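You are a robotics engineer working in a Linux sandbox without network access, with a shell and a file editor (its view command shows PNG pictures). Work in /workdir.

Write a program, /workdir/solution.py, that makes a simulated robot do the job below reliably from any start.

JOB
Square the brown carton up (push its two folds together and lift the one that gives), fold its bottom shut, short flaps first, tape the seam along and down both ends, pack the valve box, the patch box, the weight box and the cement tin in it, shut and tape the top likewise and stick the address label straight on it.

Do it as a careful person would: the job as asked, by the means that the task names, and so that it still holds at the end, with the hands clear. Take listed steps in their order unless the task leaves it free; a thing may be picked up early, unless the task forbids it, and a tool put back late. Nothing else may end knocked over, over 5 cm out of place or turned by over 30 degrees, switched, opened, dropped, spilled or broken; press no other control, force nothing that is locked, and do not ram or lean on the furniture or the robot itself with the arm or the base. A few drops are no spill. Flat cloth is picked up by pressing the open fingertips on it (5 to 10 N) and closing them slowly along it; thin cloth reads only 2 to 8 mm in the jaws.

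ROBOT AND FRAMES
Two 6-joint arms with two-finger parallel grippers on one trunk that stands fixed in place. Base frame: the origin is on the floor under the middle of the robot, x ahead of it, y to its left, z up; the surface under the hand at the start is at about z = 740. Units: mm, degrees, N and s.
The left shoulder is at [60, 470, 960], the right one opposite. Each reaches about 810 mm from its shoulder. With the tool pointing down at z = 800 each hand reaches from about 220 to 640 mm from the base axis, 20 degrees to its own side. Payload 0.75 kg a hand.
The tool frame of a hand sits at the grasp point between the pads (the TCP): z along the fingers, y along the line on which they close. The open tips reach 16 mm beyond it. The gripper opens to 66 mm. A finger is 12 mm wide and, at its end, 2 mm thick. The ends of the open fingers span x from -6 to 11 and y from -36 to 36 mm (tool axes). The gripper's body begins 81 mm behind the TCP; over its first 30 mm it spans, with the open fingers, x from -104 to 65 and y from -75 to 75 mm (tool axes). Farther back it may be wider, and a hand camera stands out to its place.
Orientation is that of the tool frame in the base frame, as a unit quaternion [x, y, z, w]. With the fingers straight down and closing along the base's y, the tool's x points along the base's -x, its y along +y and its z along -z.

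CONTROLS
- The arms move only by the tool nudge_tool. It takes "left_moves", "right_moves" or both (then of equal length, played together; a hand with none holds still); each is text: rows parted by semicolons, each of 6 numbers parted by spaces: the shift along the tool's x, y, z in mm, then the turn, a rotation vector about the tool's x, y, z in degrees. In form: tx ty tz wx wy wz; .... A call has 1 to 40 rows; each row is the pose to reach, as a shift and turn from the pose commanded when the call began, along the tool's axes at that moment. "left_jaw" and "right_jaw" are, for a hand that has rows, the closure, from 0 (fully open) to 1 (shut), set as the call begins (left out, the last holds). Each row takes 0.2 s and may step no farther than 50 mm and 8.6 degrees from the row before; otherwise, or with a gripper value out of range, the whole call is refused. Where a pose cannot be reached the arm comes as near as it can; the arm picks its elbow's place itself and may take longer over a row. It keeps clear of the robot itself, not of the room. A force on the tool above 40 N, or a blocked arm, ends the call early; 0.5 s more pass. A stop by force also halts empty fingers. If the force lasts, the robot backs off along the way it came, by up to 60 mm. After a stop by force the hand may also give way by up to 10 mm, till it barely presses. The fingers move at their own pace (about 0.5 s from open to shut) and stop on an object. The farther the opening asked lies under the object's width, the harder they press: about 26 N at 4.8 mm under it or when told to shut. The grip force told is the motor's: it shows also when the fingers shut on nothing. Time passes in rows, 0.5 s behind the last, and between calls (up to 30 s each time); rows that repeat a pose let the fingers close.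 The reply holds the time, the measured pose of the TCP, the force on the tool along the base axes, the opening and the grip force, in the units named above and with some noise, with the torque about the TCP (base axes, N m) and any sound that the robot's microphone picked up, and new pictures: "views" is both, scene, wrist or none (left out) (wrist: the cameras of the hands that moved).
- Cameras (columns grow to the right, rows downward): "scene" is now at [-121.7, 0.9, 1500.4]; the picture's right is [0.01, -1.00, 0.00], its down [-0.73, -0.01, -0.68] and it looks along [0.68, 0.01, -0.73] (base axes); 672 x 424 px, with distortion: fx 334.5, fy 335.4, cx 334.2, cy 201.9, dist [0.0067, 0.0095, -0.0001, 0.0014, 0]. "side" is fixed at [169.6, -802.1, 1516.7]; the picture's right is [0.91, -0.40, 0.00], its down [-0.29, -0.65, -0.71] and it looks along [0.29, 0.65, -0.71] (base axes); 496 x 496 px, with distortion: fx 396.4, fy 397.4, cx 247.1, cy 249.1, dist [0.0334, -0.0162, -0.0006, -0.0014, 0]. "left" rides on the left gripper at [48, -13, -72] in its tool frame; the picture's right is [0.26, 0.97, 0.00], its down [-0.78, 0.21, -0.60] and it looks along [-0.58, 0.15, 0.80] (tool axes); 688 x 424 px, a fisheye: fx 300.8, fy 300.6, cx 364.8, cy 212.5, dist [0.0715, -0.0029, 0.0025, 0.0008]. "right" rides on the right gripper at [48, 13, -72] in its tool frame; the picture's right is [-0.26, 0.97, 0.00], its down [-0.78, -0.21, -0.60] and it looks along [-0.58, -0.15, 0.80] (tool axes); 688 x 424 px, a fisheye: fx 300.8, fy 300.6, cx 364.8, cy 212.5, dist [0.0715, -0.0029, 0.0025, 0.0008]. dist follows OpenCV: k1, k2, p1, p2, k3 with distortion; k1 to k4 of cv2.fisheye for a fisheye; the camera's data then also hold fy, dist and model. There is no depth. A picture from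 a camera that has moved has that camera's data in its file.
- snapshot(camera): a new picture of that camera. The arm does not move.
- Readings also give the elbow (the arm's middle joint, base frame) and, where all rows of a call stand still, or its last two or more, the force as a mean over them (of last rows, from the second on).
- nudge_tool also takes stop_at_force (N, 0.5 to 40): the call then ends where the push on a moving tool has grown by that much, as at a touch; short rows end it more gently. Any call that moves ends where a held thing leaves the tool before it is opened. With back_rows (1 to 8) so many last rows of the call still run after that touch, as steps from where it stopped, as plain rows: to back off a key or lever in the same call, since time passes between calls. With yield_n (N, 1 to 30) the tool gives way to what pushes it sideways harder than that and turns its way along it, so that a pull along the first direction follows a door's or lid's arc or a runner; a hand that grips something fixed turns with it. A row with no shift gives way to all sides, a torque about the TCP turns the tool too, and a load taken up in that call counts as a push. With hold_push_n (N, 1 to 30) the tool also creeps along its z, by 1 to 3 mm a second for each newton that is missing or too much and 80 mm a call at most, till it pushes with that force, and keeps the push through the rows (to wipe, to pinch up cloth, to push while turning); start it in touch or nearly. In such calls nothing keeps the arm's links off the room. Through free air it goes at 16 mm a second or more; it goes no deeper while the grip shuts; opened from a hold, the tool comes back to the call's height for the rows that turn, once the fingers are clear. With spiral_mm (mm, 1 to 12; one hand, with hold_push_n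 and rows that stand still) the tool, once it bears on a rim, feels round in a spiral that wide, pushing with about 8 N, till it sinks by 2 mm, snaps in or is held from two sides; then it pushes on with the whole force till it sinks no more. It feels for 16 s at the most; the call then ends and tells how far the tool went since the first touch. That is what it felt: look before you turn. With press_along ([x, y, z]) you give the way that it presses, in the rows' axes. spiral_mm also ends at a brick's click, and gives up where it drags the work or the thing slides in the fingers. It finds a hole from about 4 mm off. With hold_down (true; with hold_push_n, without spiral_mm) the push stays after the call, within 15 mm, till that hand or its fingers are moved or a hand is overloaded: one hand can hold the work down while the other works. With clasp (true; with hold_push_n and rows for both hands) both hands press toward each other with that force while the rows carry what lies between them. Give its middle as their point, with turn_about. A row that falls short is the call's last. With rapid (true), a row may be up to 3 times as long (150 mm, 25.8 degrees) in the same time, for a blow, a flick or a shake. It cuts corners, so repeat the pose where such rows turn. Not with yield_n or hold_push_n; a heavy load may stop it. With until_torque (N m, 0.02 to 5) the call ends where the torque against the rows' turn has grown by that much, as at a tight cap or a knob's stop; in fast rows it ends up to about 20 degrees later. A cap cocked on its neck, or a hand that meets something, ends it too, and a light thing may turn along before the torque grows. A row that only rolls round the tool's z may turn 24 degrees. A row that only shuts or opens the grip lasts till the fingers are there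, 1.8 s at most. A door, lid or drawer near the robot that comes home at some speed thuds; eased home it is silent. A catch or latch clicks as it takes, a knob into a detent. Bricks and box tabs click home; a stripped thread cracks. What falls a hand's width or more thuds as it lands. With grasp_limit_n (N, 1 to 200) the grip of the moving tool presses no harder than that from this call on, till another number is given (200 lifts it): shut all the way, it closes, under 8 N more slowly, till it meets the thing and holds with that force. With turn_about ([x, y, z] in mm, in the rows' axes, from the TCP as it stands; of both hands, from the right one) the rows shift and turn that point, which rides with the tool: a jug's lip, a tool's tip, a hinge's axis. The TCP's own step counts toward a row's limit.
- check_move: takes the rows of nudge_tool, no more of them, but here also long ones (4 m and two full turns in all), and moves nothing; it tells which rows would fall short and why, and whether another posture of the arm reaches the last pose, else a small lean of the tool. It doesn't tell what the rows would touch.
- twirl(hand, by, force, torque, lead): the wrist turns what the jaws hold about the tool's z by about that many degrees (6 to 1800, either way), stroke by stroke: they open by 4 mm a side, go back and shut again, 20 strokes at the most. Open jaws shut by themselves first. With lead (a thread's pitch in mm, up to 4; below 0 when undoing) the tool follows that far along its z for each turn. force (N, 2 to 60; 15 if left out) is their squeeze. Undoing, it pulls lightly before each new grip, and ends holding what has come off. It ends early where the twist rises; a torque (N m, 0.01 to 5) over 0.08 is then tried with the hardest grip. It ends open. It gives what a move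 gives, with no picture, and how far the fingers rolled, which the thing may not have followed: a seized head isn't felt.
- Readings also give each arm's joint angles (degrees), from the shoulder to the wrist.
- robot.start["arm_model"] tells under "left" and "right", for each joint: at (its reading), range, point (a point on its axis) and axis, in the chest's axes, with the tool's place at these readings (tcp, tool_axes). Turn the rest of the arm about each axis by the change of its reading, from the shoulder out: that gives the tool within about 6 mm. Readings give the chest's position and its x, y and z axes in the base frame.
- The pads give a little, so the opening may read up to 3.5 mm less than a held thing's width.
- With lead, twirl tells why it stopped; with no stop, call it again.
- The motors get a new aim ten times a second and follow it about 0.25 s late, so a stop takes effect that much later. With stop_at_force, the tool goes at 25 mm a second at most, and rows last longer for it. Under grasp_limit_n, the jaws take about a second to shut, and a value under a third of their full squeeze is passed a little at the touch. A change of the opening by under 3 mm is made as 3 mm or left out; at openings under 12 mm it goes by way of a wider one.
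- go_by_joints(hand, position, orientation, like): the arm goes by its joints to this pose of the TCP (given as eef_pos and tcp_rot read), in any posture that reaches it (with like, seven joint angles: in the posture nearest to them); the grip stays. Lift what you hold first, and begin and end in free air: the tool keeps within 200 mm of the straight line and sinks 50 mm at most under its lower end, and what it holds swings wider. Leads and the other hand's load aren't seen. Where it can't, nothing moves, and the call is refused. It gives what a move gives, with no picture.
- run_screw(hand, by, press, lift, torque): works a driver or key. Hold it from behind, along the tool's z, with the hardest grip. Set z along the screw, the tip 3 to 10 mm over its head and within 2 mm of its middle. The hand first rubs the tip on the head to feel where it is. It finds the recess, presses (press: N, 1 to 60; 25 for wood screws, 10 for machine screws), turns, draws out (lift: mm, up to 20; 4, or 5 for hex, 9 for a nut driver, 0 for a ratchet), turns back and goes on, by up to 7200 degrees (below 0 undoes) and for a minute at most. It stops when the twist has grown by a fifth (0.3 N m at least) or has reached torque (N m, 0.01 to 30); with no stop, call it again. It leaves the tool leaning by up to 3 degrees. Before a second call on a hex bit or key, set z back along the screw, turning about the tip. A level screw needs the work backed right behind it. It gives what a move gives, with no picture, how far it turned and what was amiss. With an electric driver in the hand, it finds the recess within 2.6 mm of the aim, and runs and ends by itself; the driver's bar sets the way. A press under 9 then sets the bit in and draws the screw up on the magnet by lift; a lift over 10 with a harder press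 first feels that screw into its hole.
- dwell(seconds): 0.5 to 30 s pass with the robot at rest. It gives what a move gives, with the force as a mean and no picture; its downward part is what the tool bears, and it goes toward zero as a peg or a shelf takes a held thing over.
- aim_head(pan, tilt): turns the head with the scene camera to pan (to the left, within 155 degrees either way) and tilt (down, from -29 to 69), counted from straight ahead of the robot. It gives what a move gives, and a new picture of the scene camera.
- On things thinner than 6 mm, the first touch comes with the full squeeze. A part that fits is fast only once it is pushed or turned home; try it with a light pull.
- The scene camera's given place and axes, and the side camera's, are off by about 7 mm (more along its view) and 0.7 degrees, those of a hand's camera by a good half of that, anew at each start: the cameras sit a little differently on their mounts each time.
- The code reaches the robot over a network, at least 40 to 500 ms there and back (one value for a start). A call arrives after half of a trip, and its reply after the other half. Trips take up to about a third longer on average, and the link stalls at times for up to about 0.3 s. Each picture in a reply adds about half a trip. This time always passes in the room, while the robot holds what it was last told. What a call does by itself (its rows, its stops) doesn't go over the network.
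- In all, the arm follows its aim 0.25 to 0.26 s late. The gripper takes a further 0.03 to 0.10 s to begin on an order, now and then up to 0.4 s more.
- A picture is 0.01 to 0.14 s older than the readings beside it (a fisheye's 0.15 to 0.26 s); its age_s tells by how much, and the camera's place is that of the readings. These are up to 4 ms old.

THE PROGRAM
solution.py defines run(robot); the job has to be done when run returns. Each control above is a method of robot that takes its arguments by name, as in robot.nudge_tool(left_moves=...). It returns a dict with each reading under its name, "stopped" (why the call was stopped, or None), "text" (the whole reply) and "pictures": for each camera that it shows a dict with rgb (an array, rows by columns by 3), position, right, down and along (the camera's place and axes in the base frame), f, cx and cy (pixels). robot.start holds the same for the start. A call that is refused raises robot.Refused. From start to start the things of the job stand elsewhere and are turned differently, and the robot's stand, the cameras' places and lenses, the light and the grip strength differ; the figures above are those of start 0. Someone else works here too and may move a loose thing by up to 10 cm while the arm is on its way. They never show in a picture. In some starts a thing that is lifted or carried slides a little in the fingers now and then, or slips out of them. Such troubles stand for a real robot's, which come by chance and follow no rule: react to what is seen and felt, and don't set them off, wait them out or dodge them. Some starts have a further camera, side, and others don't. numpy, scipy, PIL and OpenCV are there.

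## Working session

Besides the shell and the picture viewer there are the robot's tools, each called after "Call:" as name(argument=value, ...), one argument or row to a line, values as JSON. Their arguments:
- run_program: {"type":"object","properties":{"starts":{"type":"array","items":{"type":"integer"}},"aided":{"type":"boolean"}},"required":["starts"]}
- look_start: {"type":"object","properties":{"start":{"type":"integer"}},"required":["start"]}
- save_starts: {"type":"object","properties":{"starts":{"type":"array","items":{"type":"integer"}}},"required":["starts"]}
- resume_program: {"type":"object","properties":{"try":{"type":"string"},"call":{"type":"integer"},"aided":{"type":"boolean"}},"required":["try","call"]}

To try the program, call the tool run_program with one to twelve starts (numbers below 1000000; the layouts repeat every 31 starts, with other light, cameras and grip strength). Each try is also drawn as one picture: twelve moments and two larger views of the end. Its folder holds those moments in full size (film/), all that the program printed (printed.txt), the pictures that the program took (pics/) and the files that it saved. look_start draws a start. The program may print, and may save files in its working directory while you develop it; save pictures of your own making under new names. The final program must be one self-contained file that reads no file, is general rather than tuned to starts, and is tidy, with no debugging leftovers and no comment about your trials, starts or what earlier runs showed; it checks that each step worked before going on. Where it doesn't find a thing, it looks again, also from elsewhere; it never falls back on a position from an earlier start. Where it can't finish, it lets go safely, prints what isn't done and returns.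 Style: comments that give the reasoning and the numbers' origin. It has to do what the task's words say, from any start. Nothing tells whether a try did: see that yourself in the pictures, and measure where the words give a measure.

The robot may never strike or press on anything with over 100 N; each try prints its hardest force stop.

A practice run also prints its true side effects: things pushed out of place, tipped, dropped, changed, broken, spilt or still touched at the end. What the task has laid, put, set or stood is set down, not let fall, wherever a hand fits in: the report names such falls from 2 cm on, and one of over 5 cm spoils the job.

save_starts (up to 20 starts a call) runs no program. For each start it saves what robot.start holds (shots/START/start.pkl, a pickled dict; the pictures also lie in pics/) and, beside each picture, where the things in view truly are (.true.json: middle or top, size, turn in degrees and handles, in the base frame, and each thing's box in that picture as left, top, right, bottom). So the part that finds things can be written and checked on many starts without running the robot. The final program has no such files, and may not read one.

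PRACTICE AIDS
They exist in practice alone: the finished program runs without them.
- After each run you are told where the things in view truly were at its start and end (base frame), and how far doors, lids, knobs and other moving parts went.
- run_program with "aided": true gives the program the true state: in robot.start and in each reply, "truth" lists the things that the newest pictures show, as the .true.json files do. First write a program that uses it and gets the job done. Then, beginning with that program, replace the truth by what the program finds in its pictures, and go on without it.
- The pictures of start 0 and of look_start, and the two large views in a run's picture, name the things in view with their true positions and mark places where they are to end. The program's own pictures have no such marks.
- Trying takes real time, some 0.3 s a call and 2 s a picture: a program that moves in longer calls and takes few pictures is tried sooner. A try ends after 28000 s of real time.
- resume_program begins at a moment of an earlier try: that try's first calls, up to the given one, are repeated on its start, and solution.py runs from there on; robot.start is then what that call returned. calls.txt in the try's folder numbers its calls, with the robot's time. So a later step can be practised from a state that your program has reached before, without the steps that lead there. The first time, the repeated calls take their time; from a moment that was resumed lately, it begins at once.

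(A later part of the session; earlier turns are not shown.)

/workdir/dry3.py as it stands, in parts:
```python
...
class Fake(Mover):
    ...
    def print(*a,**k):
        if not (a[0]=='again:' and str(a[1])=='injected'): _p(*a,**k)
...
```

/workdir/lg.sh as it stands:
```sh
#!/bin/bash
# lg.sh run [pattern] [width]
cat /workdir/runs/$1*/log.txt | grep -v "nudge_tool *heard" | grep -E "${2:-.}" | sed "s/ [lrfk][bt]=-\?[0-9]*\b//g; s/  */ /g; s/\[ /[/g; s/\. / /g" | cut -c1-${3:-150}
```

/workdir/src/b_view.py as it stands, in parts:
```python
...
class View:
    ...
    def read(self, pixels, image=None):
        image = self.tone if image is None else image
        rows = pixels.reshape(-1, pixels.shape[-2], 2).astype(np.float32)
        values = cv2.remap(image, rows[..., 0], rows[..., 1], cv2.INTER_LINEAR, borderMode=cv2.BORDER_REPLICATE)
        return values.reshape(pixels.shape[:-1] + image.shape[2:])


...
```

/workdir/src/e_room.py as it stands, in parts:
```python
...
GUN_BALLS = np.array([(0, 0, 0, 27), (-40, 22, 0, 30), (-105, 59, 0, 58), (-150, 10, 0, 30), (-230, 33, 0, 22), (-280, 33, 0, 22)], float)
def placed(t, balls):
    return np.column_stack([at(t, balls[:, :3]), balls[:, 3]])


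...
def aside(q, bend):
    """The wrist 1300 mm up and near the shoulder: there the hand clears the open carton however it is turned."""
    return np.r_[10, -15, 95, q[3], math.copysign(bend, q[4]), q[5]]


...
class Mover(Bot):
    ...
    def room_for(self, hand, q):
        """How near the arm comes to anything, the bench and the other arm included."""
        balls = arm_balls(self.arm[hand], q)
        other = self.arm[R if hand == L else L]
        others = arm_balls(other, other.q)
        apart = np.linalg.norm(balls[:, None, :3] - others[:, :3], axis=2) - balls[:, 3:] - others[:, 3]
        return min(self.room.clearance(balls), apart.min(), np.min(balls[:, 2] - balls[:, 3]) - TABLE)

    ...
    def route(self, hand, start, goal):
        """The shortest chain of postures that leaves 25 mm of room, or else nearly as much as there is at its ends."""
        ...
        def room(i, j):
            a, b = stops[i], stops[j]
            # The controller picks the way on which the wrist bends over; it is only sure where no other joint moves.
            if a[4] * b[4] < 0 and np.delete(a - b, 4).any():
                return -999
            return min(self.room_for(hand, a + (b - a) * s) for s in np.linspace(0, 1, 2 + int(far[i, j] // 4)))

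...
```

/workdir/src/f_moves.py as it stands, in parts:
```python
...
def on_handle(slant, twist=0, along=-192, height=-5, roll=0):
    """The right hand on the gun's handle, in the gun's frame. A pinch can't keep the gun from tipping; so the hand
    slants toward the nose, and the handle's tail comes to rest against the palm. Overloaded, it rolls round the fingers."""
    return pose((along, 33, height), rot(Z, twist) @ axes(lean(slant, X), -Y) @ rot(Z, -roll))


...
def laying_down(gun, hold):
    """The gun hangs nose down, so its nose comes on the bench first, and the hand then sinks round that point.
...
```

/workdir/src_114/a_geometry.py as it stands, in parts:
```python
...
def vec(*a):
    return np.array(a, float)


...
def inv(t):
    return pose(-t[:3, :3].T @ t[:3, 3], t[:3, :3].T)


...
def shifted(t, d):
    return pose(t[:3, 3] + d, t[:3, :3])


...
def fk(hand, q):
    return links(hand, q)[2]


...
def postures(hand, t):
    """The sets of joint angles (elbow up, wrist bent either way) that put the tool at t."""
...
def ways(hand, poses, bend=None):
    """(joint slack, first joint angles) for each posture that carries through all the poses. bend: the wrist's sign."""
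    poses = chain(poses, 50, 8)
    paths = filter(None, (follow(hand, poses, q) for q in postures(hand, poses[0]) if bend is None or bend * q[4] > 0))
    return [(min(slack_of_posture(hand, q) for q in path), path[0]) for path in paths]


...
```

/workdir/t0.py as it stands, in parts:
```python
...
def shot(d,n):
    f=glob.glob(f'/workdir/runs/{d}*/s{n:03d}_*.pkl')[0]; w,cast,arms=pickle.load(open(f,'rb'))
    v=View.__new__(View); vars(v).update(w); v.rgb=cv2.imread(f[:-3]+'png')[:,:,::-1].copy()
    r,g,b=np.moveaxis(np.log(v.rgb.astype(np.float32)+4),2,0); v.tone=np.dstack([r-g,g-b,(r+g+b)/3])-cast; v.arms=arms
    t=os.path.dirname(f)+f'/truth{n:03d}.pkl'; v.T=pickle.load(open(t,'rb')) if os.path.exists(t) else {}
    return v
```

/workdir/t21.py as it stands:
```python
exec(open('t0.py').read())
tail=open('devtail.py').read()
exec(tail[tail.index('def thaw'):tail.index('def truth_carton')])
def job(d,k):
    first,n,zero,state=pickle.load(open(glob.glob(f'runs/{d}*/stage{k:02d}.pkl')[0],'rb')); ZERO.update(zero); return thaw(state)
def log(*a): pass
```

Call:
run_program(
  starts=[50,52,54,56,57,58],
  aided=true,
)

```text
start 50: the program ran to its end; ended at 1474 s after 617 calls; force stops 0; side effects: none; picture: runs/118_start50/film.png
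truly, at the start (base frame, mm): brown carton middle [383.0, -177.0, 742.0], turned -85.0 degrees; valve box middle [310.0, 129.0, 761.0], turned -22.0 degrees; brown carton inside top [339.0, -181.0, 828.0], turned -85.0 degrees; patch box middle [327.0, 247.0, 756.0], turned 3.0 degrees; weight box middle [453.0, 143.0, 757.0], turned -133.0 degrees; cement tin middle [399.0, 9.0, 766.0], turned 175.0 degrees; address label middle [576.0, 36.0, 815.0], turned -118.0 degrees; brown carton back wall middle [398.0, -346.0, 752.0], turned to 178.0 degrees (shut 90.0, open 0.0); brown carton back top flap middle [491.0, -338.0, 752.0], turned to 0.0 degrees (shut 90.0, open 0.0); brown carton back bottom flap middle [304.0, -355.0, 752.0], turned to 0.0 degrees (shut 90.0, open 0.0); brown carton front top flap middle [477.0, -169.0, 742.0], turned to 0.0 degrees (shut 90.0, open 0.0); brown carton left wall middle [380.0, -142.0, 749.0], turned to 2.0 degrees (shut 90.0, open 0.0); brown carton left top flap middle [470.0, -135.0, 749.0], turned to 0.0 degrees (shut 90.0, open 0.0); brown carton front bottom flap middle [290.0, -185.0, 742.0], turned to 0.0 degrees (shut 90.0, open 0.0); brown carton left bottom flap middle [291.0, -150.0, 749.0], turned to 0.0 degrees (shut 90.0, open 0.0); red tape gun middle [469.0, -528.0, 769.0], turned 15.0 degrees
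truly, at the end (base frame, mm): brown carton middle [480.0, -120.0, 792.0], turned -52.0 degrees; valve box middle [477.0, -195.0, 768.0], turned 126.0 degrees; brown carton inside top [411.0, -174.0, 748.0], turned -52.0 degrees; patch box middle [361.0, -170.0, 763.0], turned -52.0 degrees; weight box middle [417.0, -122.0, 764.0], turned 128.0 degrees; cement tin middle [417.0, -242.0, 773.0], turned 140.0 degrees; address label middle [449.0, -153.0, 845.0], turned -142.0 degrees; brown carton right top flap middle [460.0, -238.0, 839.0], turned to 90.0 degrees (shut 90.0, open 0.0); brown carton back top flap middle [379.0, -204.0, 843.0], turned to 90.1 degrees (shut 90.0, open 0.0); brown carton front top flap middle [446.0, -147.0, 843.0], turned to 90.3 degrees (shut 90.0, open 0.0); brown carton right wall middle [487.0, -271.0, 792.0], turned to 88.6 degrees (shut 90.0, open 0.0)
truly, parts that move: brown carton back wall turns from 90 (shut) to 0 (open) degrees: 178 at the start, 45.9 to 178 on the way, 91.4 at the end; brown carton back top flap turns from 90 (shut) to 0 (open) degrees: 0 at the start, 0 to 90.3 on the way, 90.1 at the end; brown carton back bottom flap turns from 90 (shut) to 0 (open) degrees: 0 at the start, -1.5 to 90.3 on the way, 90 at the end; brown carton front top flap turns from 90 (shut) to 0 (open) degrees: 0 at the start, -1.1 to 90.3 on the way, 90.3 at the end; brown carton left wall turns from 90 (shut) to 0 (open) degrees: 2 at the start, 2 to 134.2 on the way, 88.6 at the end; brown carton left top flap turns from 90 (shut) to 0 (open) degrees: 0 at the start, 0 to 116.9 on the way, 90 at the end; brown carton front bottom flap turns from 90 (shut) to 0 (open) degrees: 0 at the start, -1.5 to 90.3 on the way, 90 at the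 end; brown carton left bottom flap turns from 90 (shut) to 0 (open) degrees: 0 at the start, 0 to 113.9 on the way, 89.7 at the end
reached step 21

start 52: the program ran to its end; ended at 1397 s after 645 calls; force stops 0; side effects: none; picture: runs/118_start52/film.png
truly, at the start (base frame, mm): brown carton middle [515.0, -186.0, 742.0], turned -92.0 degrees; valve box middle [365.0, 47.0, 761.0], turned 4.0 degrees; brown carton inside top [470.0, -185.0, 828.0], turned -92.0 degrees; patch box middle [403.0, 198.0, 756.0], turned 108.0 degrees; weight box middle [499.0, 138.0, 757.0], turned -173.0 degrees; cement tin middle [461.0, 3.0, 766.0], turned 43.0 degrees; address label middle [600.0, 77.0, 815.0], turned -97.0 degrees; brown carton back bottom flap middle [416.0, -353.0, 752.0], turned to 0.0 degrees (shut 90.0, open 0.0); brown carton front bottom flap middle [421.0, -183.0, 742.0], turned to 0.0 degrees (shut 90.0, open 0.0); brown carton left bottom flap middle [426.0, -148.0, 749.0], turned to 0.0 degrees (shut 90.0, open 0.0); brown carton back wall middle [510.0, -356.0, 752.0], turned to 178.0 degrees (shut 90.0, open 0.0); brown carton left wall middle [516.0, -151.0, 749.0], turned to 2.0 degrees (shut 90.0, open 0.0); brown carton back top flap middle [604.0, -359.0, 752.0], turned to 0.0 degrees (shut 90.0, open 0.0); brown carton front top flap middle [608.0, -189.0, 742.0], turned to 0.0 degrees (shut 90.0, open 0.0); brown carton left top flap middle [605.0, -153.0, 749.0], turned to 0.0 degrees (shut 90.0, open 0.0); spare tape roll middle [520.0, 300.0, 764.0], turned -90.0 degrees
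truly, at the end (base frame, mm): brown carton middle [485.0, -116.0, 792.0], turned -52.0 degrees; valve box middle [478.0, -190.0, 768.0], turned -53.0 degrees; brown carton inside top [417.0, -170.0, 748.0], turned -52.0 degrees; patch box middle [359.0, -167.0, 763.0], turned -52.0 degrees; weight box middle [424.0, -118.0, 764.0], turned 128.0 degrees; cement tin middle [419.0, -237.0, 773.0], turned 49.0 degrees; address label middle [450.0, -148.0, 845.0], turned -142.0 degrees; brown carton right top flap middle [466.0, -234.0, 839.0], turned to 90.0 degrees (shut 90.0, open 0.0); brown carton back top flap middle [385.0, -200.0, 843.0], turned to 90.1 degrees (shut 90.0, open 0.0); brown carton front top flap middle [451.0, -143.0, 843.0], turned to 90.3 degrees (shut 90.0, open 0.0); brown carton right wall middle [493.0, -267.0, 792.0], turned to 88.6 degrees (shut 90.0, open 0.0)
truly, parts that move: brown carton back bottom flap turns from 90 (shut) to 0 (open) degrees: 0 at the start, 0 to 90.3 on the way, 90 at the end; brown carton front bottom flap turns from 90 (shut) to 0 (open) degrees: 0 at the start, 0 to 90.3 on the way, 90 at the end; brown carton left bottom flap turns from 90 (shut) to 0 (open) degrees: 0 at the start, 0 to 110.6 on the way, 89.7 at the end; brown carton back wall turns from 90 (shut) to 0 (open) degrees: 178 at the start, 45 to 178 on the way, 91.4 at the end; brown carton left wall turns from 90 (shut) to 0 (open) degrees: 2 at the start, 2 to 135 on the way, 88.6 at the end; brown carton back top flap turns from 90 (shut) to 0 (open) degrees: 0 at the start, -0.5 to 90.3 on the way, 90.1 at the end; brown carton front top flap turns from 90 (shut) to 0 (open) degrees: 0 at the start, -0.6 to 90.3 on the way, 90.3 at the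 end; brown carton left top flap turns from 90 (shut) to 0 (open) degrees: 0 at the start, 0 to 117.4 on the way, 90 at the end
reached step 21

start 54: the program ran to its end; ended at 1411 s after 754 calls; force stops 0; side effects: none; picture: runs/118_start54/film.png
truly, at the start (base frame, mm): brown carton middle [498.0, -215.0, 742.0], turned -103.0 degrees; valve box middle [369.0, -9.0, 761.0], turned 98.0 degrees; brown carton inside top [455.0, -205.0, 828.0], turned -103.0 degrees; patch box middle [350.0, 126.0, 756.0], turned -87.0 degrees; weight box middle [453.0, 40.0, 757.0], turned 169.0 degrees; cement tin middle [538.0, 149.0, 766.0], turned 155.0 degrees; address label middle [555.0, 30.0, 815.0], turned -90.0 degrees; brown carton front bottom flap middle [407.0, -194.0, 742.0], turned to 0.0 degrees (shut 90.0, open 0.0); brown carton left bottom flap middle [418.0, -161.0, 749.0], turned to 0.0 degrees (shut 90.0, open 0.0); brown carton back bottom flap middle [369.0, -360.0, 752.0], turned to 0.0 degrees (shut 90.0, open 0.0); brown carton left wall middle [506.0, -181.0, 749.0], turned to 2.0 degrees (shut 90.0, open 0.0); brown carton back wall middle [461.0, -381.0, 752.0], turned to 178.0 degrees (shut 90.0, open 0.0); brown carton left top flap middle [594.0, -201.0, 749.0], turned to 0.0 degrees (shut 90.0, open 0.0); brown carton front top flap middle [590.0, -236.0, 742.0], turned to 0.0 degrees (shut 90.0, open 0.0); brown carton back top flap middle [552.0, -402.0, 752.0], turned to 0.0 degrees (shut 90.0, open 0.0); label feeder middle [581.0, 30.0, 777.0], turned -90.0 degrees
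truly, at the end (base frame, mm): brown carton middle [477.0, -132.0, 792.0], turned -54.0 degrees; valve box middle [472.0, -205.0, 768.0], turned 123.0 degrees; brown carton inside top [407.0, -183.0, 748.0], turned -54.0 degrees; patch box middle [359.0, -175.0, 763.0], turned -55.0 degrees; weight box middle [416.0, -127.0, 764.0], turned 131.0 degrees; cement tin middle [410.0, -253.0, 773.0], turned 169.0 degrees; address label middle [447.0, -161.0, 845.0], turned -144.0 degrees; brown carton right top flap middle [454.0, -248.0, 839.0], turned to 90.0 degrees (shut 90.0, open 0.0); brown carton back top flap middle [374.0, -212.0, 843.0], turned to 90.1 degrees (shut 90.0, open 0.0); brown carton front top flap middle [442.0, -157.0, 843.0], turned to 90.3 degrees (shut 90.0, open 0.0); brown carton right wall middle [480.0, -283.0, 792.0], turned to 88.7 degrees (shut 90.0, open 0.0); brown carton left top flap middle [362.0, -121.0, 839.0], turned to 90.0 degrees (shut 90.0, open 0.0)
truly, parts that move: brown carton front bottom flap turns from 90 (shut) to 0 (open) degrees: 0 at the start, -3.2 to 90.3 on the way, 90 at the end; brown carton left bottom flap turns from 90 (shut) to 0 (open) degrees: 0 at the start, 0 to 115.7 on the way, 89.7 at the end; brown carton back bottom flap turns from 90 (shut) to 0 (open) degrees: 0 at the start, -0.6 to 90.3 on the way, 90 at the end; brown carton left wall turns from 90 (shut) to 0 (open) degrees: 2 at the start, 2 to 133.5 on the way, 88.7 at the end; brown carton back wall turns from 90 (shut) to 0 (open) degrees: 178 at the start, 46.5 to 178 on the way, 91.3 at the end; brown carton left top flap turns from 90 (shut) to 0 (open) degrees: 0 at the start, -0.1 to 117.7 on the way, 90 at the end; brown carton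 front top flap turns from 90 (shut) to 0 (open) degrees: 0 at the start, -3.1 to 90.3 on the way, 90.3 at the end; brown carton back top flap turns from 90 (shut) to 0 (open) degrees: 0 at the start, -0.1 to 90.3 on the way, 90.1 at the end
tape has a gap
reached step 21

start 56: the program ran to its end; ended at 1671 s after 728 calls; force stops 0; side effects: none; picture: runs/118_start56/film.png
truly, at the start (base frame, mm): brown carton middle [419.0, -111.0, 742.0], turned -82.0 degrees; valve box middle [364.0, 70.0, 761.0], turned 11.0 degrees; brown carton inside top [375.0, -117.0, 828.0], turned -82.0 degrees; patch box middle [320.0, 213.0, 756.0], turned -4.0 degrees; weight box middle [319.0, 361.0, 757.0], turned -83.0 degrees; cement tin middle [432.0, 289.0, 766.0], turned 92.0 degrees; address label middle [520.0, 164.0, 815.0], turned -83.0 degrees; brown carton left bottom flap middle [325.0, -88.0, 749.0], turned to 0.0 degrees (shut 90.0, open 0.0); brown carton front bottom flap middle [326.0, -124.0, 742.0], turned to 0.0 degrees (shut 90.0, open 0.0); brown carton left wall middle [414.0, -76.0, 749.0], turned to 2.0 degrees (shut 90.0, open 0.0); label feeder middle [546.0, 167.0, 777.0], turned -83.0 degrees; brown carton back bottom flap middle [349.0, -292.0, 752.0], turned to 0.0 degrees (shut 90.0, open 0.0); brown carton back wall middle [442.0, -279.0, 752.0], turned to 178.0 degrees (shut 90.0, open 0.0); brown carton left top flap middle [503.0, -64.0, 749.0], turned to 0.0 degrees (shut 90.0, open 0.0); brown carton front top flap middle [512.0, -98.0, 742.0], turned to 0.0 degrees (shut 90.0, open 0.0); spare tape roll middle [470.0, 400.0, 764.0], turned -90.0 degrees
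truly, at the end (base frame, mm): brown carton middle [461.0, -132.0, 792.0], turned -52.0 degrees; valve box middle [464.0, -203.0, 768.0], turned -56.0 degrees; brown carton inside top [393.0, -185.0, 748.0], turned -52.0 degrees; patch box middle [343.0, -178.0, 763.0], turned -51.0 degrees; weight box middle [402.0, -131.0, 764.0], turned 127.0 degrees; cement tin middle [395.0, -246.0, 773.0], turned 18.0 degrees; address label middle [429.0, -161.0, 845.0], turned -142.0 degrees; brown carton right top flap middle [442.0, -250.0, 839.0], turned to 90.0 degrees (shut 90.0, open 0.0); brown carton back top flap middle [361.0, -216.0, 843.0], turned to 90.0 degrees (shut 90.0, open 0.0); brown carton front top flap middle [427.0, -158.0, 843.0], turned to 90.3 degrees (shut 90.0, open 0.0); brown carton right wall middle [469.0, -283.0, 792.0], turned to 88.3 degrees (shut 90.0, open 0.0)
truly, parts that move: brown carton left bottom flap turns from 90 (shut) to 0 (open) degrees: 0 at the start, 0 to 111.1 on the way, 89.7 at the end; brown carton front bottom flap turns from 90 (shut) to 0 (open) degrees: 0 at the start, -0.9 to 90.3 on the way, 90 at the end; brown carton left wall turns from 90 (shut) to 0 (open) degrees: 2 at the start, 2 to 133.7 on the way, 88.3 at the end; brown carton back bottom flap turns from 90 (shut) to 0 (open) degrees: 0 at the start, -2.2 to 90.3 on the way, 90 at the end; brown carton back wall turns from 90 (shut) to 0 (open) degrees: 178 at the start, 46.3 to 178 on the way, 91.7 at the end; brown carton left top flap turns from 90 (shut) to 0 (open) degrees: 0 at the start, -0.2 to 114.4 on the way, 90 at the end; brown carton front top flap turns from 90 (shut) to 0 (open) degrees: 0 at the start, -1.5 to 90.3 on the way, 90.3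 at the end; brown carton back top flap turns from 90 (shut) to 0 (open) degrees: 0 at the start, 0 to 90.3 on the way, 90 at the end
again: the left hand has lost what it held [('pack', 2499), ('take', 1829), ('move', 759)]
again: the right arm fell short [('lay_tape', 2369), ('tape_wall', 2298), ('hover', 2277)]
reached step 21

start 57: the program ran to its end; ended at 1163 s after 577 calls; force stops 6, the hardest at 40 N; side effects: depot gun is still touched; picture: runs/118_start57/film.png
truly, at the start (base frame, mm): brown carton middle [438.0, -158.0, 742.0], turned -104.0 degrees; valve box middle [375.0, 105.0, 761.0], turned -75.0 degrees; brown carton inside top [395.0, -147.0, 828.0], turned -104.0 degrees; patch box middle [347.0, 258.0, 756.0], turned 142.0 degrees; weight box middle [529.0, 217.0, 757.0], turned 47.0 degrees; cement tin middle [478.0, 73.0, 766.0], turned -132.0 degrees; address label middle [585.0, 82.0, 815.0], turned -100.0 degrees; brown carton left bottom flap middle [360.0, -102.0, 749.0], turned to 0.0 degrees (shut 90.0, open 0.0); brown carton front bottom flap middle [347.0, -135.0, 742.0], turned to 0.0 degrees (shut 90.0, open 0.0); brown carton left wall middle [447.0, -124.0, 749.0], turned to 2.0 degrees (shut 90.0, open 0.0); brown carton back bottom flap middle [306.0, -300.0, 752.0], turned to 0.0 degrees (shut 90.0, open 0.0); brown carton back wall middle [397.0, -323.0, 752.0], turned to 178.0 degrees (shut 90.0, open 0.0); brown carton left top flap middle [534.0, -146.0, 749.0], turned to 0.0 degrees (shut 90.0, open 0.0); brown carton front top flap middle [529.0, -181.0, 742.0], turned to 0.0 degrees (shut 90.0, open 0.0); brown carton back top flap middle [488.0, -345.0, 752.0], turned to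 0.0 degrees (shut 90.0, open 0.0); label feeder middle [611.0, 78.0, 777.0], turned -100.0 degrees
truly, at the end (base frame, mm): brown carton middle [488.0, -124.0, 792.0], turned -53.0 degrees; valve box middle [491.0, -200.0, 768.0], turned -56.0 degrees; brown carton inside top [419.0, -176.0, 748.0], turned -53.0 degrees; patch box middle [370.0, -181.0, 763.0], turned 132.0 degrees; weight box middle [430.0, -129.0, 764.0], turned -52.0 degrees; cement tin middle [429.0, -244.0, 773.0], turned -150.0 degrees; address label middle [585.0, 82.0, 815.0], turned -100.0 degrees; red tape gun middle [370.0, -80.0, 1002.0], turned -84.0 degrees; brown carton left top flap middle [374.0, -114.0, 839.0], turned to 90.0 degrees (shut 90.0, open 0.0); brown carton front top flap middle [454.0, -150.0, 843.0], turned to 90.3 degrees (shut 90.0, open 0.0); brown carton left wall middle [347.0, -81.0, 792.0], turned to 88.3 degrees (shut 90.0, open 0.0); brown carton back top flap middle [387.0, -206.0, 843.0], turned to 90.2 degrees (shut 90.0, open 0.0); brown carton left bottom flap middle [374.0, -114.0, 745.0], turned to 89.7 degrees (shut 90.0, open 0.0); brown carton right top flap middle [466.0, -242.0, 839.0], turned to 90.0 degrees (shut 90.0, open 0.0); brown carton back wall middle [352.0, -232.0, 792.0], turned to 91.7 degrees (shut 90.0, open 0.0); brown carton front bottom flap middle [454.0, -150.0, 742.0], turned to 90.0 degrees (shut 90.0, open 0.0)
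truly, parts that move: brown carton left bottom flap turns from 90 (shut) to 0 (open) degrees: 0 at the start, 0 to 111.8 on the way, 89.7 at the end; brown carton front bottom flap turns from 90 (shut) to 0 (open) degrees: 0 at the start, 0 to 90.3 on the way, 90 at the end; brown carton left wall turns from 90 (shut) to 0 (open) degrees: 2 at the start, 2 to 133 on the way, 88.3 at the end; brown carton back bottom flap turns from 90 (shut) to 0 (open) degrees: 0 at the start, -0.6 to 90.3 on the way, 90 at the end; brown carton back wall turns from 90 (shut) to 0 (open) degrees: 178 at the start, 47 to 178 on the way, 91.7 at the end; brown carton left top flap turns from 90 (shut) to 0 (open) degrees: 0 at the start, 0 to 114.9 on the way, 90 at the end; brown carton front top flap turns from 90 (shut) to 0 (open) degrees: 0 at the start, -0.7 to 90.3 on the way, 90.3 at the end; brown carton back top flap turns from 90 (shut) to 0 (open) degrees: 0 at the start, -0.1 to 90.3 on the way, 90.2 at the end
again: the right arm fell short [('lay_tape', 2369), ('tape_wall', 2305), ('roll', 2260)]
again: a move was stopped in row 11 (right hand): the force on the tool passed its limit at 40 N (the readings are from after the stop); the commanded pose is now the measured one [('lay_tape', 2347), ('put_gun_back', 2239), ('travel', 1231)]
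again: a move was stopped in row 3 (right hand): the force on the tool passed its limit at 40 N (the readings are from after the stop); the commanded pose is now the measured one [('recover', 1611), ('back_off', 1250), ('send', 748)]
again: a move was stopped in row 2 (right hand): the force on the tool passed its limit at 40 N (the readings are from after the stop); the commanded pose is now the measured one [('recover', 1611), ('back_off', 1250), ('send', 748)]
FAILED 17 tape the top Trouble('a move was stopped in row 2 (right hand): the force on the tool passed its limit at 40 N (the readings are from after the stop); the commanded pose is now the measured one')

start 58: the program ran to its end; ended at 1669 s after 765 calls; force stops 0; side effects: none; picture: runs/118_start58/film.png
truly, at the start (base frame, mm): brown carton middle [427.0, -199.0, 742.0], turned -103.0 degrees; valve box middle [310.0, -1.0, 761.0], turned -17.0 degrees; brown carton inside top [383.0, -189.0, 828.0], turned -103.0 degrees; patch box middle [321.0, 117.0, 756.0], turned 119.0 degrees; weight box middle [422.0, 90.0, 757.0], turned 16.0 degrees; cement tin middle [407.0, -4.0, 766.0], turned 113.0 degrees; address label middle [559.0, 18.0, 815.0], turned -70.0 degrees; brown carton front bottom flap middle [335.0, -178.0, 742.0], turned to 0.0 degrees (shut 90.0, open 0.0); brown carton left bottom flap middle [347.0, -144.0, 749.0], turned to 0.0 degrees (shut 90.0, open 0.0); brown carton left wall middle [435.0, -165.0, 749.0], turned to 2.0 degrees (shut 90.0, open 0.0); brown carton back bottom flap middle [297.0, -343.0, 752.0], turned to 0.0 degrees (shut 90.0, open 0.0); brown carton back wall middle [388.0, -364.0, 752.0], turned to 178.0 degrees (shut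 90.0, open 0.0); brown carton right bottom flap middle [293.0, -378.0, 745.0], turned to -0.0 degrees (shut 90.0, open 0.0); brown carton left top flap middle [522.0, -185.0, 749.0], turned to 0.0 degrees (shut 90.0, open 0.0); brown carton front top flap middle [518.0, -220.0, 742.0], turned to 0.0 degrees (shut 90.0, open 0.0); brown carton back top flap middle [479.0, -386.0, 752.0], turned to 0.0 degrees (shut 90.0, open 0.0)
truly, at the end (base frame, mm): brown carton middle [485.0, -125.0, 792.0], turned -54.0 degrees; valve box middle [495.0, -195.0, 768.0], turned -63.0 degrees; brown carton inside top [415.0, -176.0, 748.0], turned -54.0 degrees; patch box middle [369.0, -176.0, 763.0], turned -52.0 degrees; weight box middle [421.0, -123.0, 764.0], turned 132.0 degrees; cement tin middle [424.0, -243.0, 773.0], turned 138.0 degrees; address label middle [458.0, -159.0, 845.0], turned -143.0 degrees; brown carton right top flap middle [462.0, -243.0, 839.0], turned to 90.0 degrees (shut 90.0, open 0.0); brown carton back top flap middle [383.0, -206.0, 843.0], turned to 90.1 degrees (shut 90.0, open 0.0); brown carton front top flap middle [450.0, -150.0, 843.0], turned to 90.3 degrees (shut 90.0, open 0.0); brown carton right wall middle [488.0, -277.0, 792.0], turned to 88.1 degrees (shut 90.0, open 0.0)
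truly, parts that move: brown carton front bottom flap turns from 90 (shut) to 0 (open) degrees: 0 at the start, -2.8 to 90.3 on the way, 90 at the end; brown carton left bottom flap turns from 90 (shut) to 0 (open) degrees: 0 at the start, 0 to 116.5 on the way, 89.7 at the end; brown carton left wall turns from 90 (shut) to 0 (open) degrees: 2 at the start, 2 to 135 on the way, 88.1 at the end; brown carton back bottom flap turns from 90 (shut) to 0 (open) degrees: 0 at the start, -2.6 to 90.3 on the way, 90 at the end; brown carton back wall turns from 90 (shut) to 0 (open) degrees: 178 at the start, 45 to 178 on the way, 91.9 at the end; brown carton right bottom flap turns from 90 (shut) to 0 (open) degrees: -0 at the start, -0 to 120.1 on the way, 89.7 at the end; brown carton left top flap turns from 90 (shut) to 0 (open) degrees: 0 at the start, 0 to 115.5 on the way, 90 at the end; brown carton front top flap turns from 90 (shut) to 0 (open) degrees: 0 at the start, -2.2 to 90.3 on the way, 90.3 at the end
again: the left arm fell short [('fold_long', 2107), ('grip', 791), ('send', 748)]
again: the left arm fell short [('fold_long', 2107), ('grip', 791), ('send', 748)]
again: the left arm fell short [('fold_long', 2107), ('grip', 791), ('send', 748)]
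reached step 21
```

```bash
cd /workdir; ./lg.sh 118_start57 . 250 | tail -26; grep -h "out of reach" runs/118_start5[678]/log.txt | cut -c1-330; grep -h "settle " runs/118*/log.txt | grep -v PRINT | awk '{print $3, int($4)}' | sort | uniq -c | tr '\n' ';'
```

```text
#540 [-113 12 90.] lag [0.1 1 0.3] at [0.4 -113.3 12.1] 21.8
#541 [-113 10 90.] lag [0.5 0.5 0.8] at [1.1 -114 10.5] 21.8
#542 [-113 8 90.] lag [0.7 0 1.5] at [2 -114.5 9.3] 21.8 rip
#543 [-113 4 90.] lag [2.3 -0.7 4.8] at [6.8 -114.2 8.6] 21.8
#544 [-95 4 90.] lag [-1.1 -1.1 5.4] at [2.9 -97.7 9.1] 21.8 rip
#545 [-35 4 90.] lag [0.8 1.2 5.4] at [4.6 -34.3 9.3] 21.8 rip rip
#550 [35 4 90.] lag [-0.7 0.3 5.7] at [3.9 35.5 9.6] 21.8 rip rip
#551 [110 4 90.] lag [-0 -1.3 5.7] at [3.5 109.7 9.8] 21.8 rip rip
#552 [146 20 55.] lag [-3.1 0.4 -7.4] at [-6.2 148.4 11.7] 21.8
#553 [148 -3 6 7 12.] lag [-1.8 -1.6 0.6] at [-4.1 146.7 -4.8] 21.8
#556 held [50.7 -0.3 -202 -6.7 0 ] 0.83 w 21.8 roller [-1.7 149.8 -1.2]
#558 nudge_tool right hand out of reach, approached as far as the arm can: row 5 (row 5: the arm would meet the robot's body; short by 4.0 mm and 1.0 degrees)
#558 PRINT again: the right arm fell short [('lay_tape', 2369), ('tape_wall', 2305), ('roll', 2260)]
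#560 seam hold [69.8 62.4 9.5]
#564 held [51.4 -0 -200.3 -7.7 -0 ] 0.73 w 21.8 roller [-26 170.9 143.7]
#566 nudge_tool stopped in row 11 (right hand): the force on the tool passed its limit at 40 N (the readin right hand out of reach, approached as far as the arm can: row 11 (row 11: the arm would meet the other arm; short by 16.0 mm and 4.0 degrees) 
#566 PRINT again: a move was stopped in row 11 (right hand): the force on the tool passed its limit at 40 N (the readings are from after the stop); the commanded pose is now the measured one [('lay_tape', 2347), ('put_gun_back', 2239), ('travel', 123
#567 nudge_tool stopped in row 3 (right hand): the force on the tool passed its limit at 40 N (the reading [-3.8, 3.0, 1.4] [3.0, 11.7, 1.5]
#567 PRINT again: a move was stopped in row 3 (right hand): the force on the tool passed its limit at 40 N (the readings are from after the stop); the commanded pose is now the measured one [('recover', 1611), ('back_off', 1250), ('send', 748)]
#568 nudge_tool stopped in row 2 (right hand): the force on the tool passed its limit at 40 N (the reading [-5.7, 4.9, -2.8] [4.0, 11.9, 0.8]
#568 PRINT again: a move was stopped in row 2 (right hand): the force on the tool passed its limit at 40 N (the readings are from after the stop); the commanded pose is now the measured one [('recover', 1611), ('back_off', 1250), ('send', 748)]
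#568 FAILED 17 tape the top Trouble('a move was stopped in row 2 (right hand): the force on the tool passed its limit at 40 N (the readings are from after the stop); the commanded pose is now the measured one') [('attempt', 1602), ('recover', 1611), 
#569 nudge_tool stopped in row 1 (right hand): the force on the tool passed its limit at 40 N (the reading [3.9, -2.7, 2.8] [3.9, 11.4, 2.0]
#571 held [51.9 -0.6 -201.5 -7 0.2] 0.85 w 21.8 roller [-19.7 34.2 28.4]
#573 nudge_tool stopped in row 4 (right hand): the force on the tool passed its limit at 40 N (the reading [-6.1, 4.2, -2.0] [-5.2, -15.3, -8.6]
#577 nudge_tool stopped in row 3 (left hand): the force on the tool passed its limit at 40 N (the readings [-11.7, 8.4, -5.6] [0.7, 1.0, -2.2]
#570 nudge_tool  right hand out of reach, approached as far as the arm can: row 1 (row 1: the arm would meet the robot's body; short by 3.0 mm and 1.0 degrees)
#558 nudge_tool  right hand out of reach, approached as far as the arm can: row 5 (row 5: the arm would meet the robot's body; short by 4.0 mm and 1.0 degrees)
#566 nudge_tool stopped in row 11 (right hand): the force on the tool passed its limit at 40 N (the readin right hand out of reach, approached as far as the arm can: row 11 (row 11: the arm would meet the other arm; short by 16.0 mm and 4.0 degrees) [0.1, 1.4, 0.5] [-3.8, -15.2, -6.3]
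#217 nudge_tool  left hand out of reach, approached as far as the arm can: row 1 (row 1: the arm can't take that pose from this posture; short by 0.0 mm and 3.0 degrees)
#246 nudge_tool  left hand out of reach, approached as far as the arm can: row 1 (row 1: the arm can't take that pose from this posture; short by 0.0 mm and 3.0 degrees)
#275 nudge_tool  left hand out of reach, approached as far as the arm can: row 1 (row 1: the arm can't take that pose from this posture; short by 0.0 mm and 3.0 degrees)
      1 right 10;      5 right 8;      9 right 9;
```

```bash
cd /workdir; ./lg.sh 118_start56 . 200 | grep -B5 -A3 "meet the robot" | head -14; ./lg.sh 118_start58 . 200 | grep -B6 -A2 "^#217 nudge"; ./lg.sh 118_start57 "plan|standing|far end" 150 | tail -4; cat t30.py | head -50; sed -n 140,237p src/a_geometry.py
```

```text
#561 [-35 6 90.] lag [-0.6 1.1 6.8] at [3.7 -34.8 12.4] 21.6 rip rip
#566 [35 6 90.] lag [-0.7 -1.1 7.2] at [3.7 35 13.2] 21.6 rip rip
#567 [110 6 90.] lag [0.5 -1 6.8] at [5.3 111.5 13.1] 21.6 rip rip
#568 [146 20 55.] lag [-2.8 0.6 -4.3] at [-5.7 149.4 14.4] 21.6
#569 [148 -3 6 11 8.] lag [-1.3 -1.2 3.5] at [-3.1 147 -0.8] 21.6
#570 nudge_tool right hand out of reach, approached as far as the arm can: row 1 (row 1: the arm would meet the robot's body; short by 3.0 mm and 1.0 degrees)
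#570 PRINT again: the right arm fell short [('lay_tape', 2369), ('tape_wall', 2298), ('hover', 2277)]
#572 seam hold [69 51.1 9.2]
#577 held [49 -0.9 -197.7 -10.6 -0.3] 0.80 w 21.6 roller [-31.1 175.5 155.7]
#208 l at [317.5 -87 947.3] err [0.7 -0.6 8.8] [-2.5 1.4 0.1] F [-3.3 12.4 9.4] w 2.7
#211 near K [383 -175.7 876.3] yaw 45.6 l_z 0.00 h_z -1.00 th 88
#211 l at [323.3 -84.7 946.8] err [6.5 1.7 8.4] [-2.2 0.9 0.9] F [-0.5 9.2 8.4] w 2.9
#211 r at [338.6 -143.5 961.5] err [-0.2 -0.1 10.4] [1.1 -0.5 0.3] F [-0.1 -0.5 17.5] w 65.9
#214 over K [379.1 -179.4 877.1] yaw 45.0 l_z -0.00 h_z -1.00 th 88
#214 r at [374.7 -252.2 1002.1] err [-0.8 0.2 0.5] [-0.3 0.2 0.4] F [-12.5 -6.9 -5.4] w 65.9
#217 nudge_tool left hand out of reach, approached as far as the arm can: row 1 (row 1: the arm can't take that pose from this posture; short by 0.0 mm and 3.0 degrees)
#217 PRINT again: the left arm fell short [('fold_long', 2107), ('grip', 791), ('send', 748)]
#218 seam hold [29.6 97.6 28.3]
#447 standing [411.6 -176 36.9 1.2 0.9 1.7 1.5 1.3] 0.56 K [415.8 -179.7 792 ] yaw 37.4 l_z 0.00 h_z 1.00 th 90
#461 standing [410.1 -175.4 36.8 1.1 58.3 73.6 0.8 0.1] 0.56 K [415.9 -180 792 ] yaw 36.6 l_z 0.00 h_z 1.00 th 88
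#503 standing [413.4 -172.8 37.3 0.6 92.2 88.7 92.6 90.5] 0.62 K [420 -178.2 792.3] yaw 36.8 l_z 0.00 h_z 1.00 th 88
#507 far end [-2.6 -3.7 0.4 0.4] 0.39
exec(open('t21.py').read())
def roll2(top,along,height,pitch,bank,swing=8): return top @ pose((0, along, height), rot(Z, swing) @ axes(-X, x=-Y * cos(pitch) - Z * sin(pitch)) @ rot(X, -bank))
room=Room()
def told(t):
    q=[q for q in postures(R,t) if q[4]>0]
    if not q: return None
    return fk(R,q[0]-ZERO[R]-softness(R,q[0])[0])
for d,k in (('104_start17',18),('104_start13',18),('105_start17',18),('106_start1',18),('106_start22',18),('106_start0',18),('106_start5',18),('106_start8',8),('106_start24',8)):
    try: J=job(d,k)
    except: J=job(d,17); J.hold=vec(48,0,-196,-9)
    print(d,J.top[:3,3],round(yaw_of(J.top)),J.hold,ZERO[R])
    out=[]
    for p,b,h in ((12,0,-26),(12,10,-26),(8,15,-22),(8,15,-6),(4,15,-6),(4,0,-26),(0,0,-26)):
        ts=[roll2(J.top,a,h,p,b)@on_handle(*J.hold) for a in (146,128)]
        tt=told(ts[1])
        out.append('%d/%d/%d: e%.0f c%.0f r%.0f'%(p,b,h,ease(R,ts,1),room.clearance(hand_balls(R,ts[1:],22)),room.clearance(hand_balls(R,[tt],22)) if tt is not None else -99))
    print('   ',' | '.join(out))
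def ring(x, y, radius, heights, n=16):
    return np.array([(x + radius * cos(360 * k / n), y + radius * sin(360 * k / n), z) for z in heights for k in range(n)])


# ---------------------------------------------------------------- the arm
# Link lengths and joint ranges are those of robot.start["arm_model"]; the third of its seven joints is fixed.

SHOULDER = {L: vec(60, 470, 960), R: vec(60, -470, 960)}
MIRROR = {L: -1.0, R: 1.0}
STAND_EDGE, STAND_TOP = 186.0, 835.0    # of the platform that both arms are bolted to
UPPER_ARM, FOREARM, WRIST = vec(59.55, 0, 300), 300.0, 199.7
Q_LO, Q_HI = vec(-175, -104, 2, -175, -105, -175), vec(175, 70, 178, 175, 126, 175)
BENT = 38.0     # an elbow angle that is safely short of straight, which is 11
# What each joint's reading lacks of its true angle; the calibration fills this in.
ZERO = {L: np.zeros(6), R: np.zeros(6)}


def links(hand, q):
    """Elbow, wrist and tool pose."""
    m = MIRROR[hand]
    r2 = rot(Z, m * q[0]) @ rot(Y, q[1])
    r3 = r2 @ rot(Y, q[2])
    elbow = SHOULDER[hand] + r2 @ UPPER_ARM
    wrist = elbow + r3[:, 2] * FOREARM
    r6 = r3 @ rot(Z, m * q[3]) @ rot(Y, q[4]) @ rot(Z, m * q[5])
    return elbow, wrist, pose(wrist + r6[:, 2] * WRIST, r6)


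def fk(hand, q):
    return links(hand, q)[2]


def slack_of_joints(hand, q):
    """Degrees left to the nearest end of a joint's range. A nearly straight elbow counts as an end too: the joints'
    friction then reads as a force along the arm, at 30 degrees as enough for a force stop."""
    return min(np.min(q - Q_LO - ZERO[hand]), np.min(Q_HI + ZERO[hand] - q), (q[2] - 24) / 2)


def postures(hand, t):
    """The sets of joint angles (elbow up, wrist bent either way) that put the tool at t."""
    m = MIRROR[hand]
    w = t[:3, 3] - WRIST * t[:3, 2] - SHOULDER[hand]
    upper = norm(UPPER_ARM)
    c = (w @ w - upper ** 2 - FOREARM ** 2) / (2 * upper * FOREARM)
    if abs(c) > 1:
        return []
    bend, knee = math.acos(c), math.atan2(UPPER_ARM[0], UPPER_ARM[2])
    q1 = math.degrees(math.atan2(w[1], w[0]))
    q2 = math.degrees(math.atan2(math.hypot(w[0], w[1]), w[2]) - knee
                      - math.atan2(FOREARM * math.sin(bend), upper + FOREARM * math.cos(bend)))
    q3 = math.degrees(bend + knee)
    r = (rot(Z, q1) @ rot(Y, q2 + q3)).T @ t[:3, :3]
    found = []
    for s in (1, -1):
        q5 = s * math.degrees(math.acos(min(1.0, max(-1.0, r[2, 2]))))
        q4 = math.degrees(math.atan2(s * r[1, 2], s * r[0, 2]))
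        q6 = math.degrees(math.atan2(s * r[2, 1], -s * r[2, 0]))
        found.append(vec(m * q1, q2, q3, m * q4, q5, m * q6))
    return [q for q in found if slack_of_joints(hand, q) > -4]


def wrist_motor(hand, q):
    """The middle of the motor that stands out to one side of the wrist."""
    return at(fk(hand, np.r_[q[:5], 0]), (-50, 0, 45 - WRIST))


def slack_of_posture(hand, q):
    """Also counts a nearly straight wrist, where small turns of the tool swing the forearm's roll about, and the
    mm between the wrist's motor and the robot's own stand."""
    x, _, z = wrist_motor(hand, q)
    return min(slack_of_joints(hand, q), abs(q[4]) - 6, max(x - STAND_EDGE, z - STAND_TOP) - 32)


def ik(hand, t, near):
    return min(postures(hand, t), key=lambda q: np.abs(q - near)[3:].sum(), default=None)


def follow(hand, poses, q):
    """Joint angles along the poses from q on, or None where the arm would have to jump."""
    path = []
    for t in poses:
        before, q = q, ik(hand, t, q)
        if q is None or np.abs(q - before).max() > 45:
            return None
        path.append(q)
    return path


def ways(hand, poses, bend=None):
    """(joint slack, first joint angles) for each posture that carries through all the poses. bend: the wrist's sign."""
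    poses = chain(poses, 50, 8)
    paths = filter(None, (follow(hand, poses, q) for q in postures(hand, poses[0]) if bend is None or bend * q[4] > 0))
    return [(min(slack_of_posture(hand, q) for q in path), path[0]) for path in paths]


def ease(hand, poses, bend=None):
    """The joint slack of the best way through the poses; below 0, there is none."""
    return max((slack for slack, _ in ways(hand, poses, bend)), default=-99.0)
```

View /workdir/runs/118_start57/film.png

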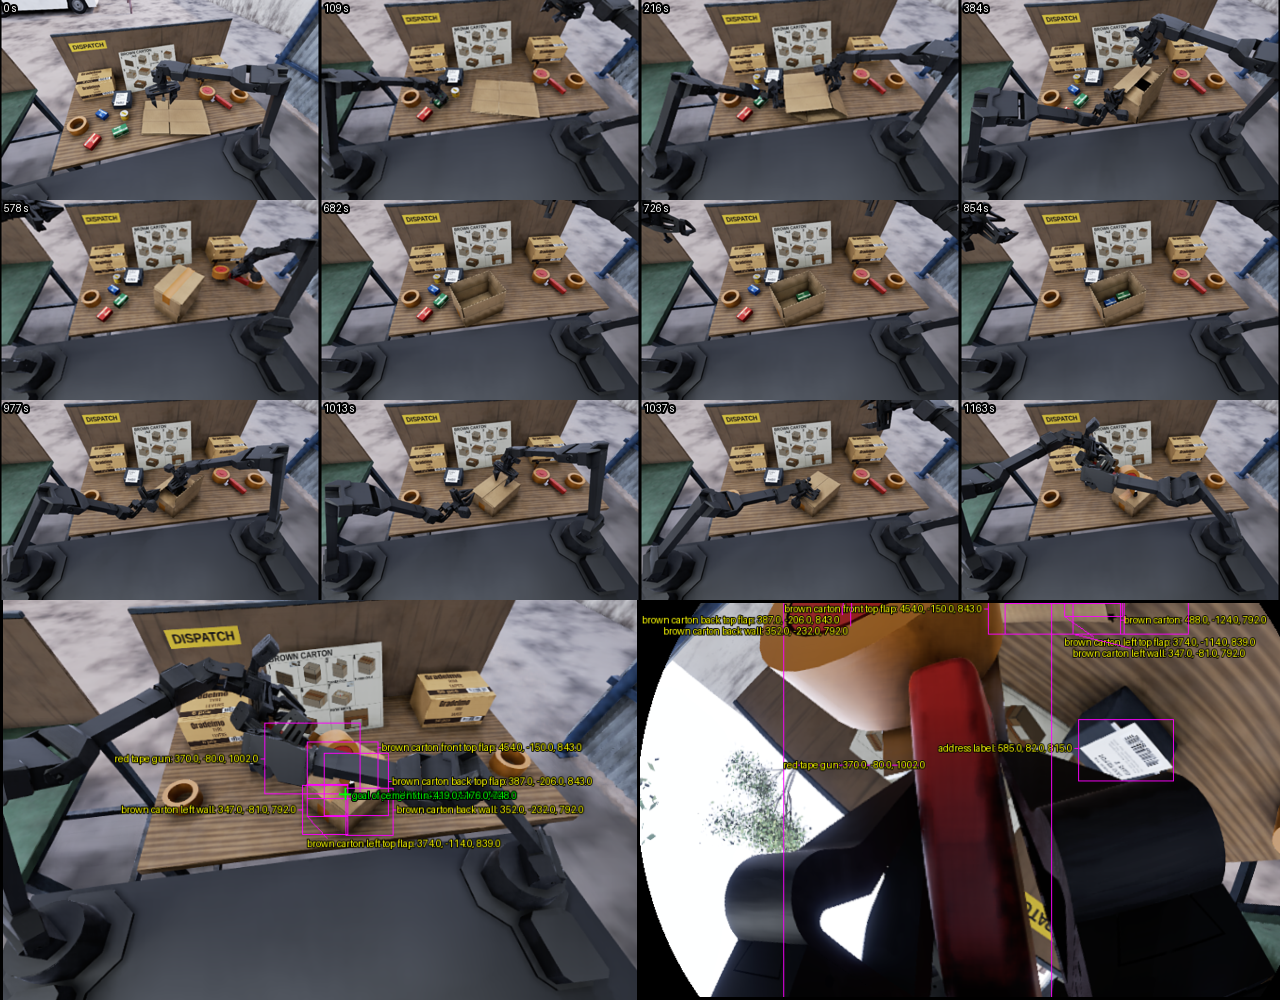

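```bash
cd /workdir; cat t21.py; cat > t49.py <<'E'
exec(open('t21.py').read())
J=job('118_start57',17); b=J.bot; v=shot('118_start57',564)
for h in (L,R):
    a=b.arm[h]; P=postures(h,v.arms[h]); print(h,v.arms[h][:3,3],P)
    a.q=[q for q in P if q[4]>0][0] if h==R else min(P,key=lambda q:np.abs(q-a.q).sum()); a.pose=a.aim=fk(h,a.q); a.jaw=20 if h==L else 0
J.hold=vec(51.4,0,-200.3,-7.7,0); b.arm[R].load=placed(inv(on_handle(*J.hold)),GUN_BALLS); J.room.solids.pop('gun')
path=laying_down(J.gun_home,J.hold); path=[shifted(path[0],50*Z)]+path
goal=ways(R,path,1)[0][1]
rt=b.route(R,b.arm[R].q,goal); print(np.array(rt))
for p,q in zip(rt,rt[1:]): print([round(b.room_for(R,p+(q-p)*s)) for s in np.linspace(0,1,24)])
rt=b.route(L,b.arm[L].q,aside(b.arm[L].q,45)); print(np.array(rt))
for p,q in zip(rt,rt[1:]): print([round(b.room_for(L,p+(q-p)*s)) for s in np.linspace(0,1,24)])
E
python3 t49.py
```

```text
exec(open('t0.py').read())
tail=open('devtail.py').read()
exec(tail[tail.index('def thaw'):tail.index('def truth_carton')])
def job(d,k):
    first,n,zero,state=pickle.load(open(glob.glob(f'runs/{d}*/stage{k:02d}.pkl')[0],'rb')); ZERO.update(zero); return thaw(state)
def log(*a): pass
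left [ 423.1  -61.4 1058.7] [array([ 44.4,  33.4,  59.8,  52.9,  52.3, -68.3]), array([  44.4,   33.4,   59.8, -127.1,  -52.3,  111.7])]
right [ 155.1   85.3 1040.8] [array([100. ,  54.5,  36.6, -78.1, 103.8,   0.5]), array([ 100. ,   54.5,   36.6,  101.9, -103.8, -179.5])]
[[100.   54.5  36.6 -78.1 103.8   0.5]
 [-16.5   3.6  78.9   7.4  87.9 142.3]
 [-14.2  17.8  90.2   7.9  62.4 141.2]]
[92, 62, 41, 20, 6, 7, -14, -28, -19, -23, -27, -27, -25, -20, -13, 6, 35, 67, 60, 46, 34, 27, 24, 25]
[25, 21, 18, 14, 10, 7, 3, 0, -3, -6, -9, -11, -14, -17, -19, -21, -23, -25, -27, -29, -31, -32, -33, -35]
[[ 44.4  33.4  59.8  52.9  52.3 -68.3]
 [ 10.  -15.   95.   52.9  45.  -68.3]]
[92, 103, 114, 126, 138, 150, 162, 162, 163, 165, 167, 168, 168, 168, 170, 172, 176, 180, 184, 189, 195, 201, 207, 214]
```

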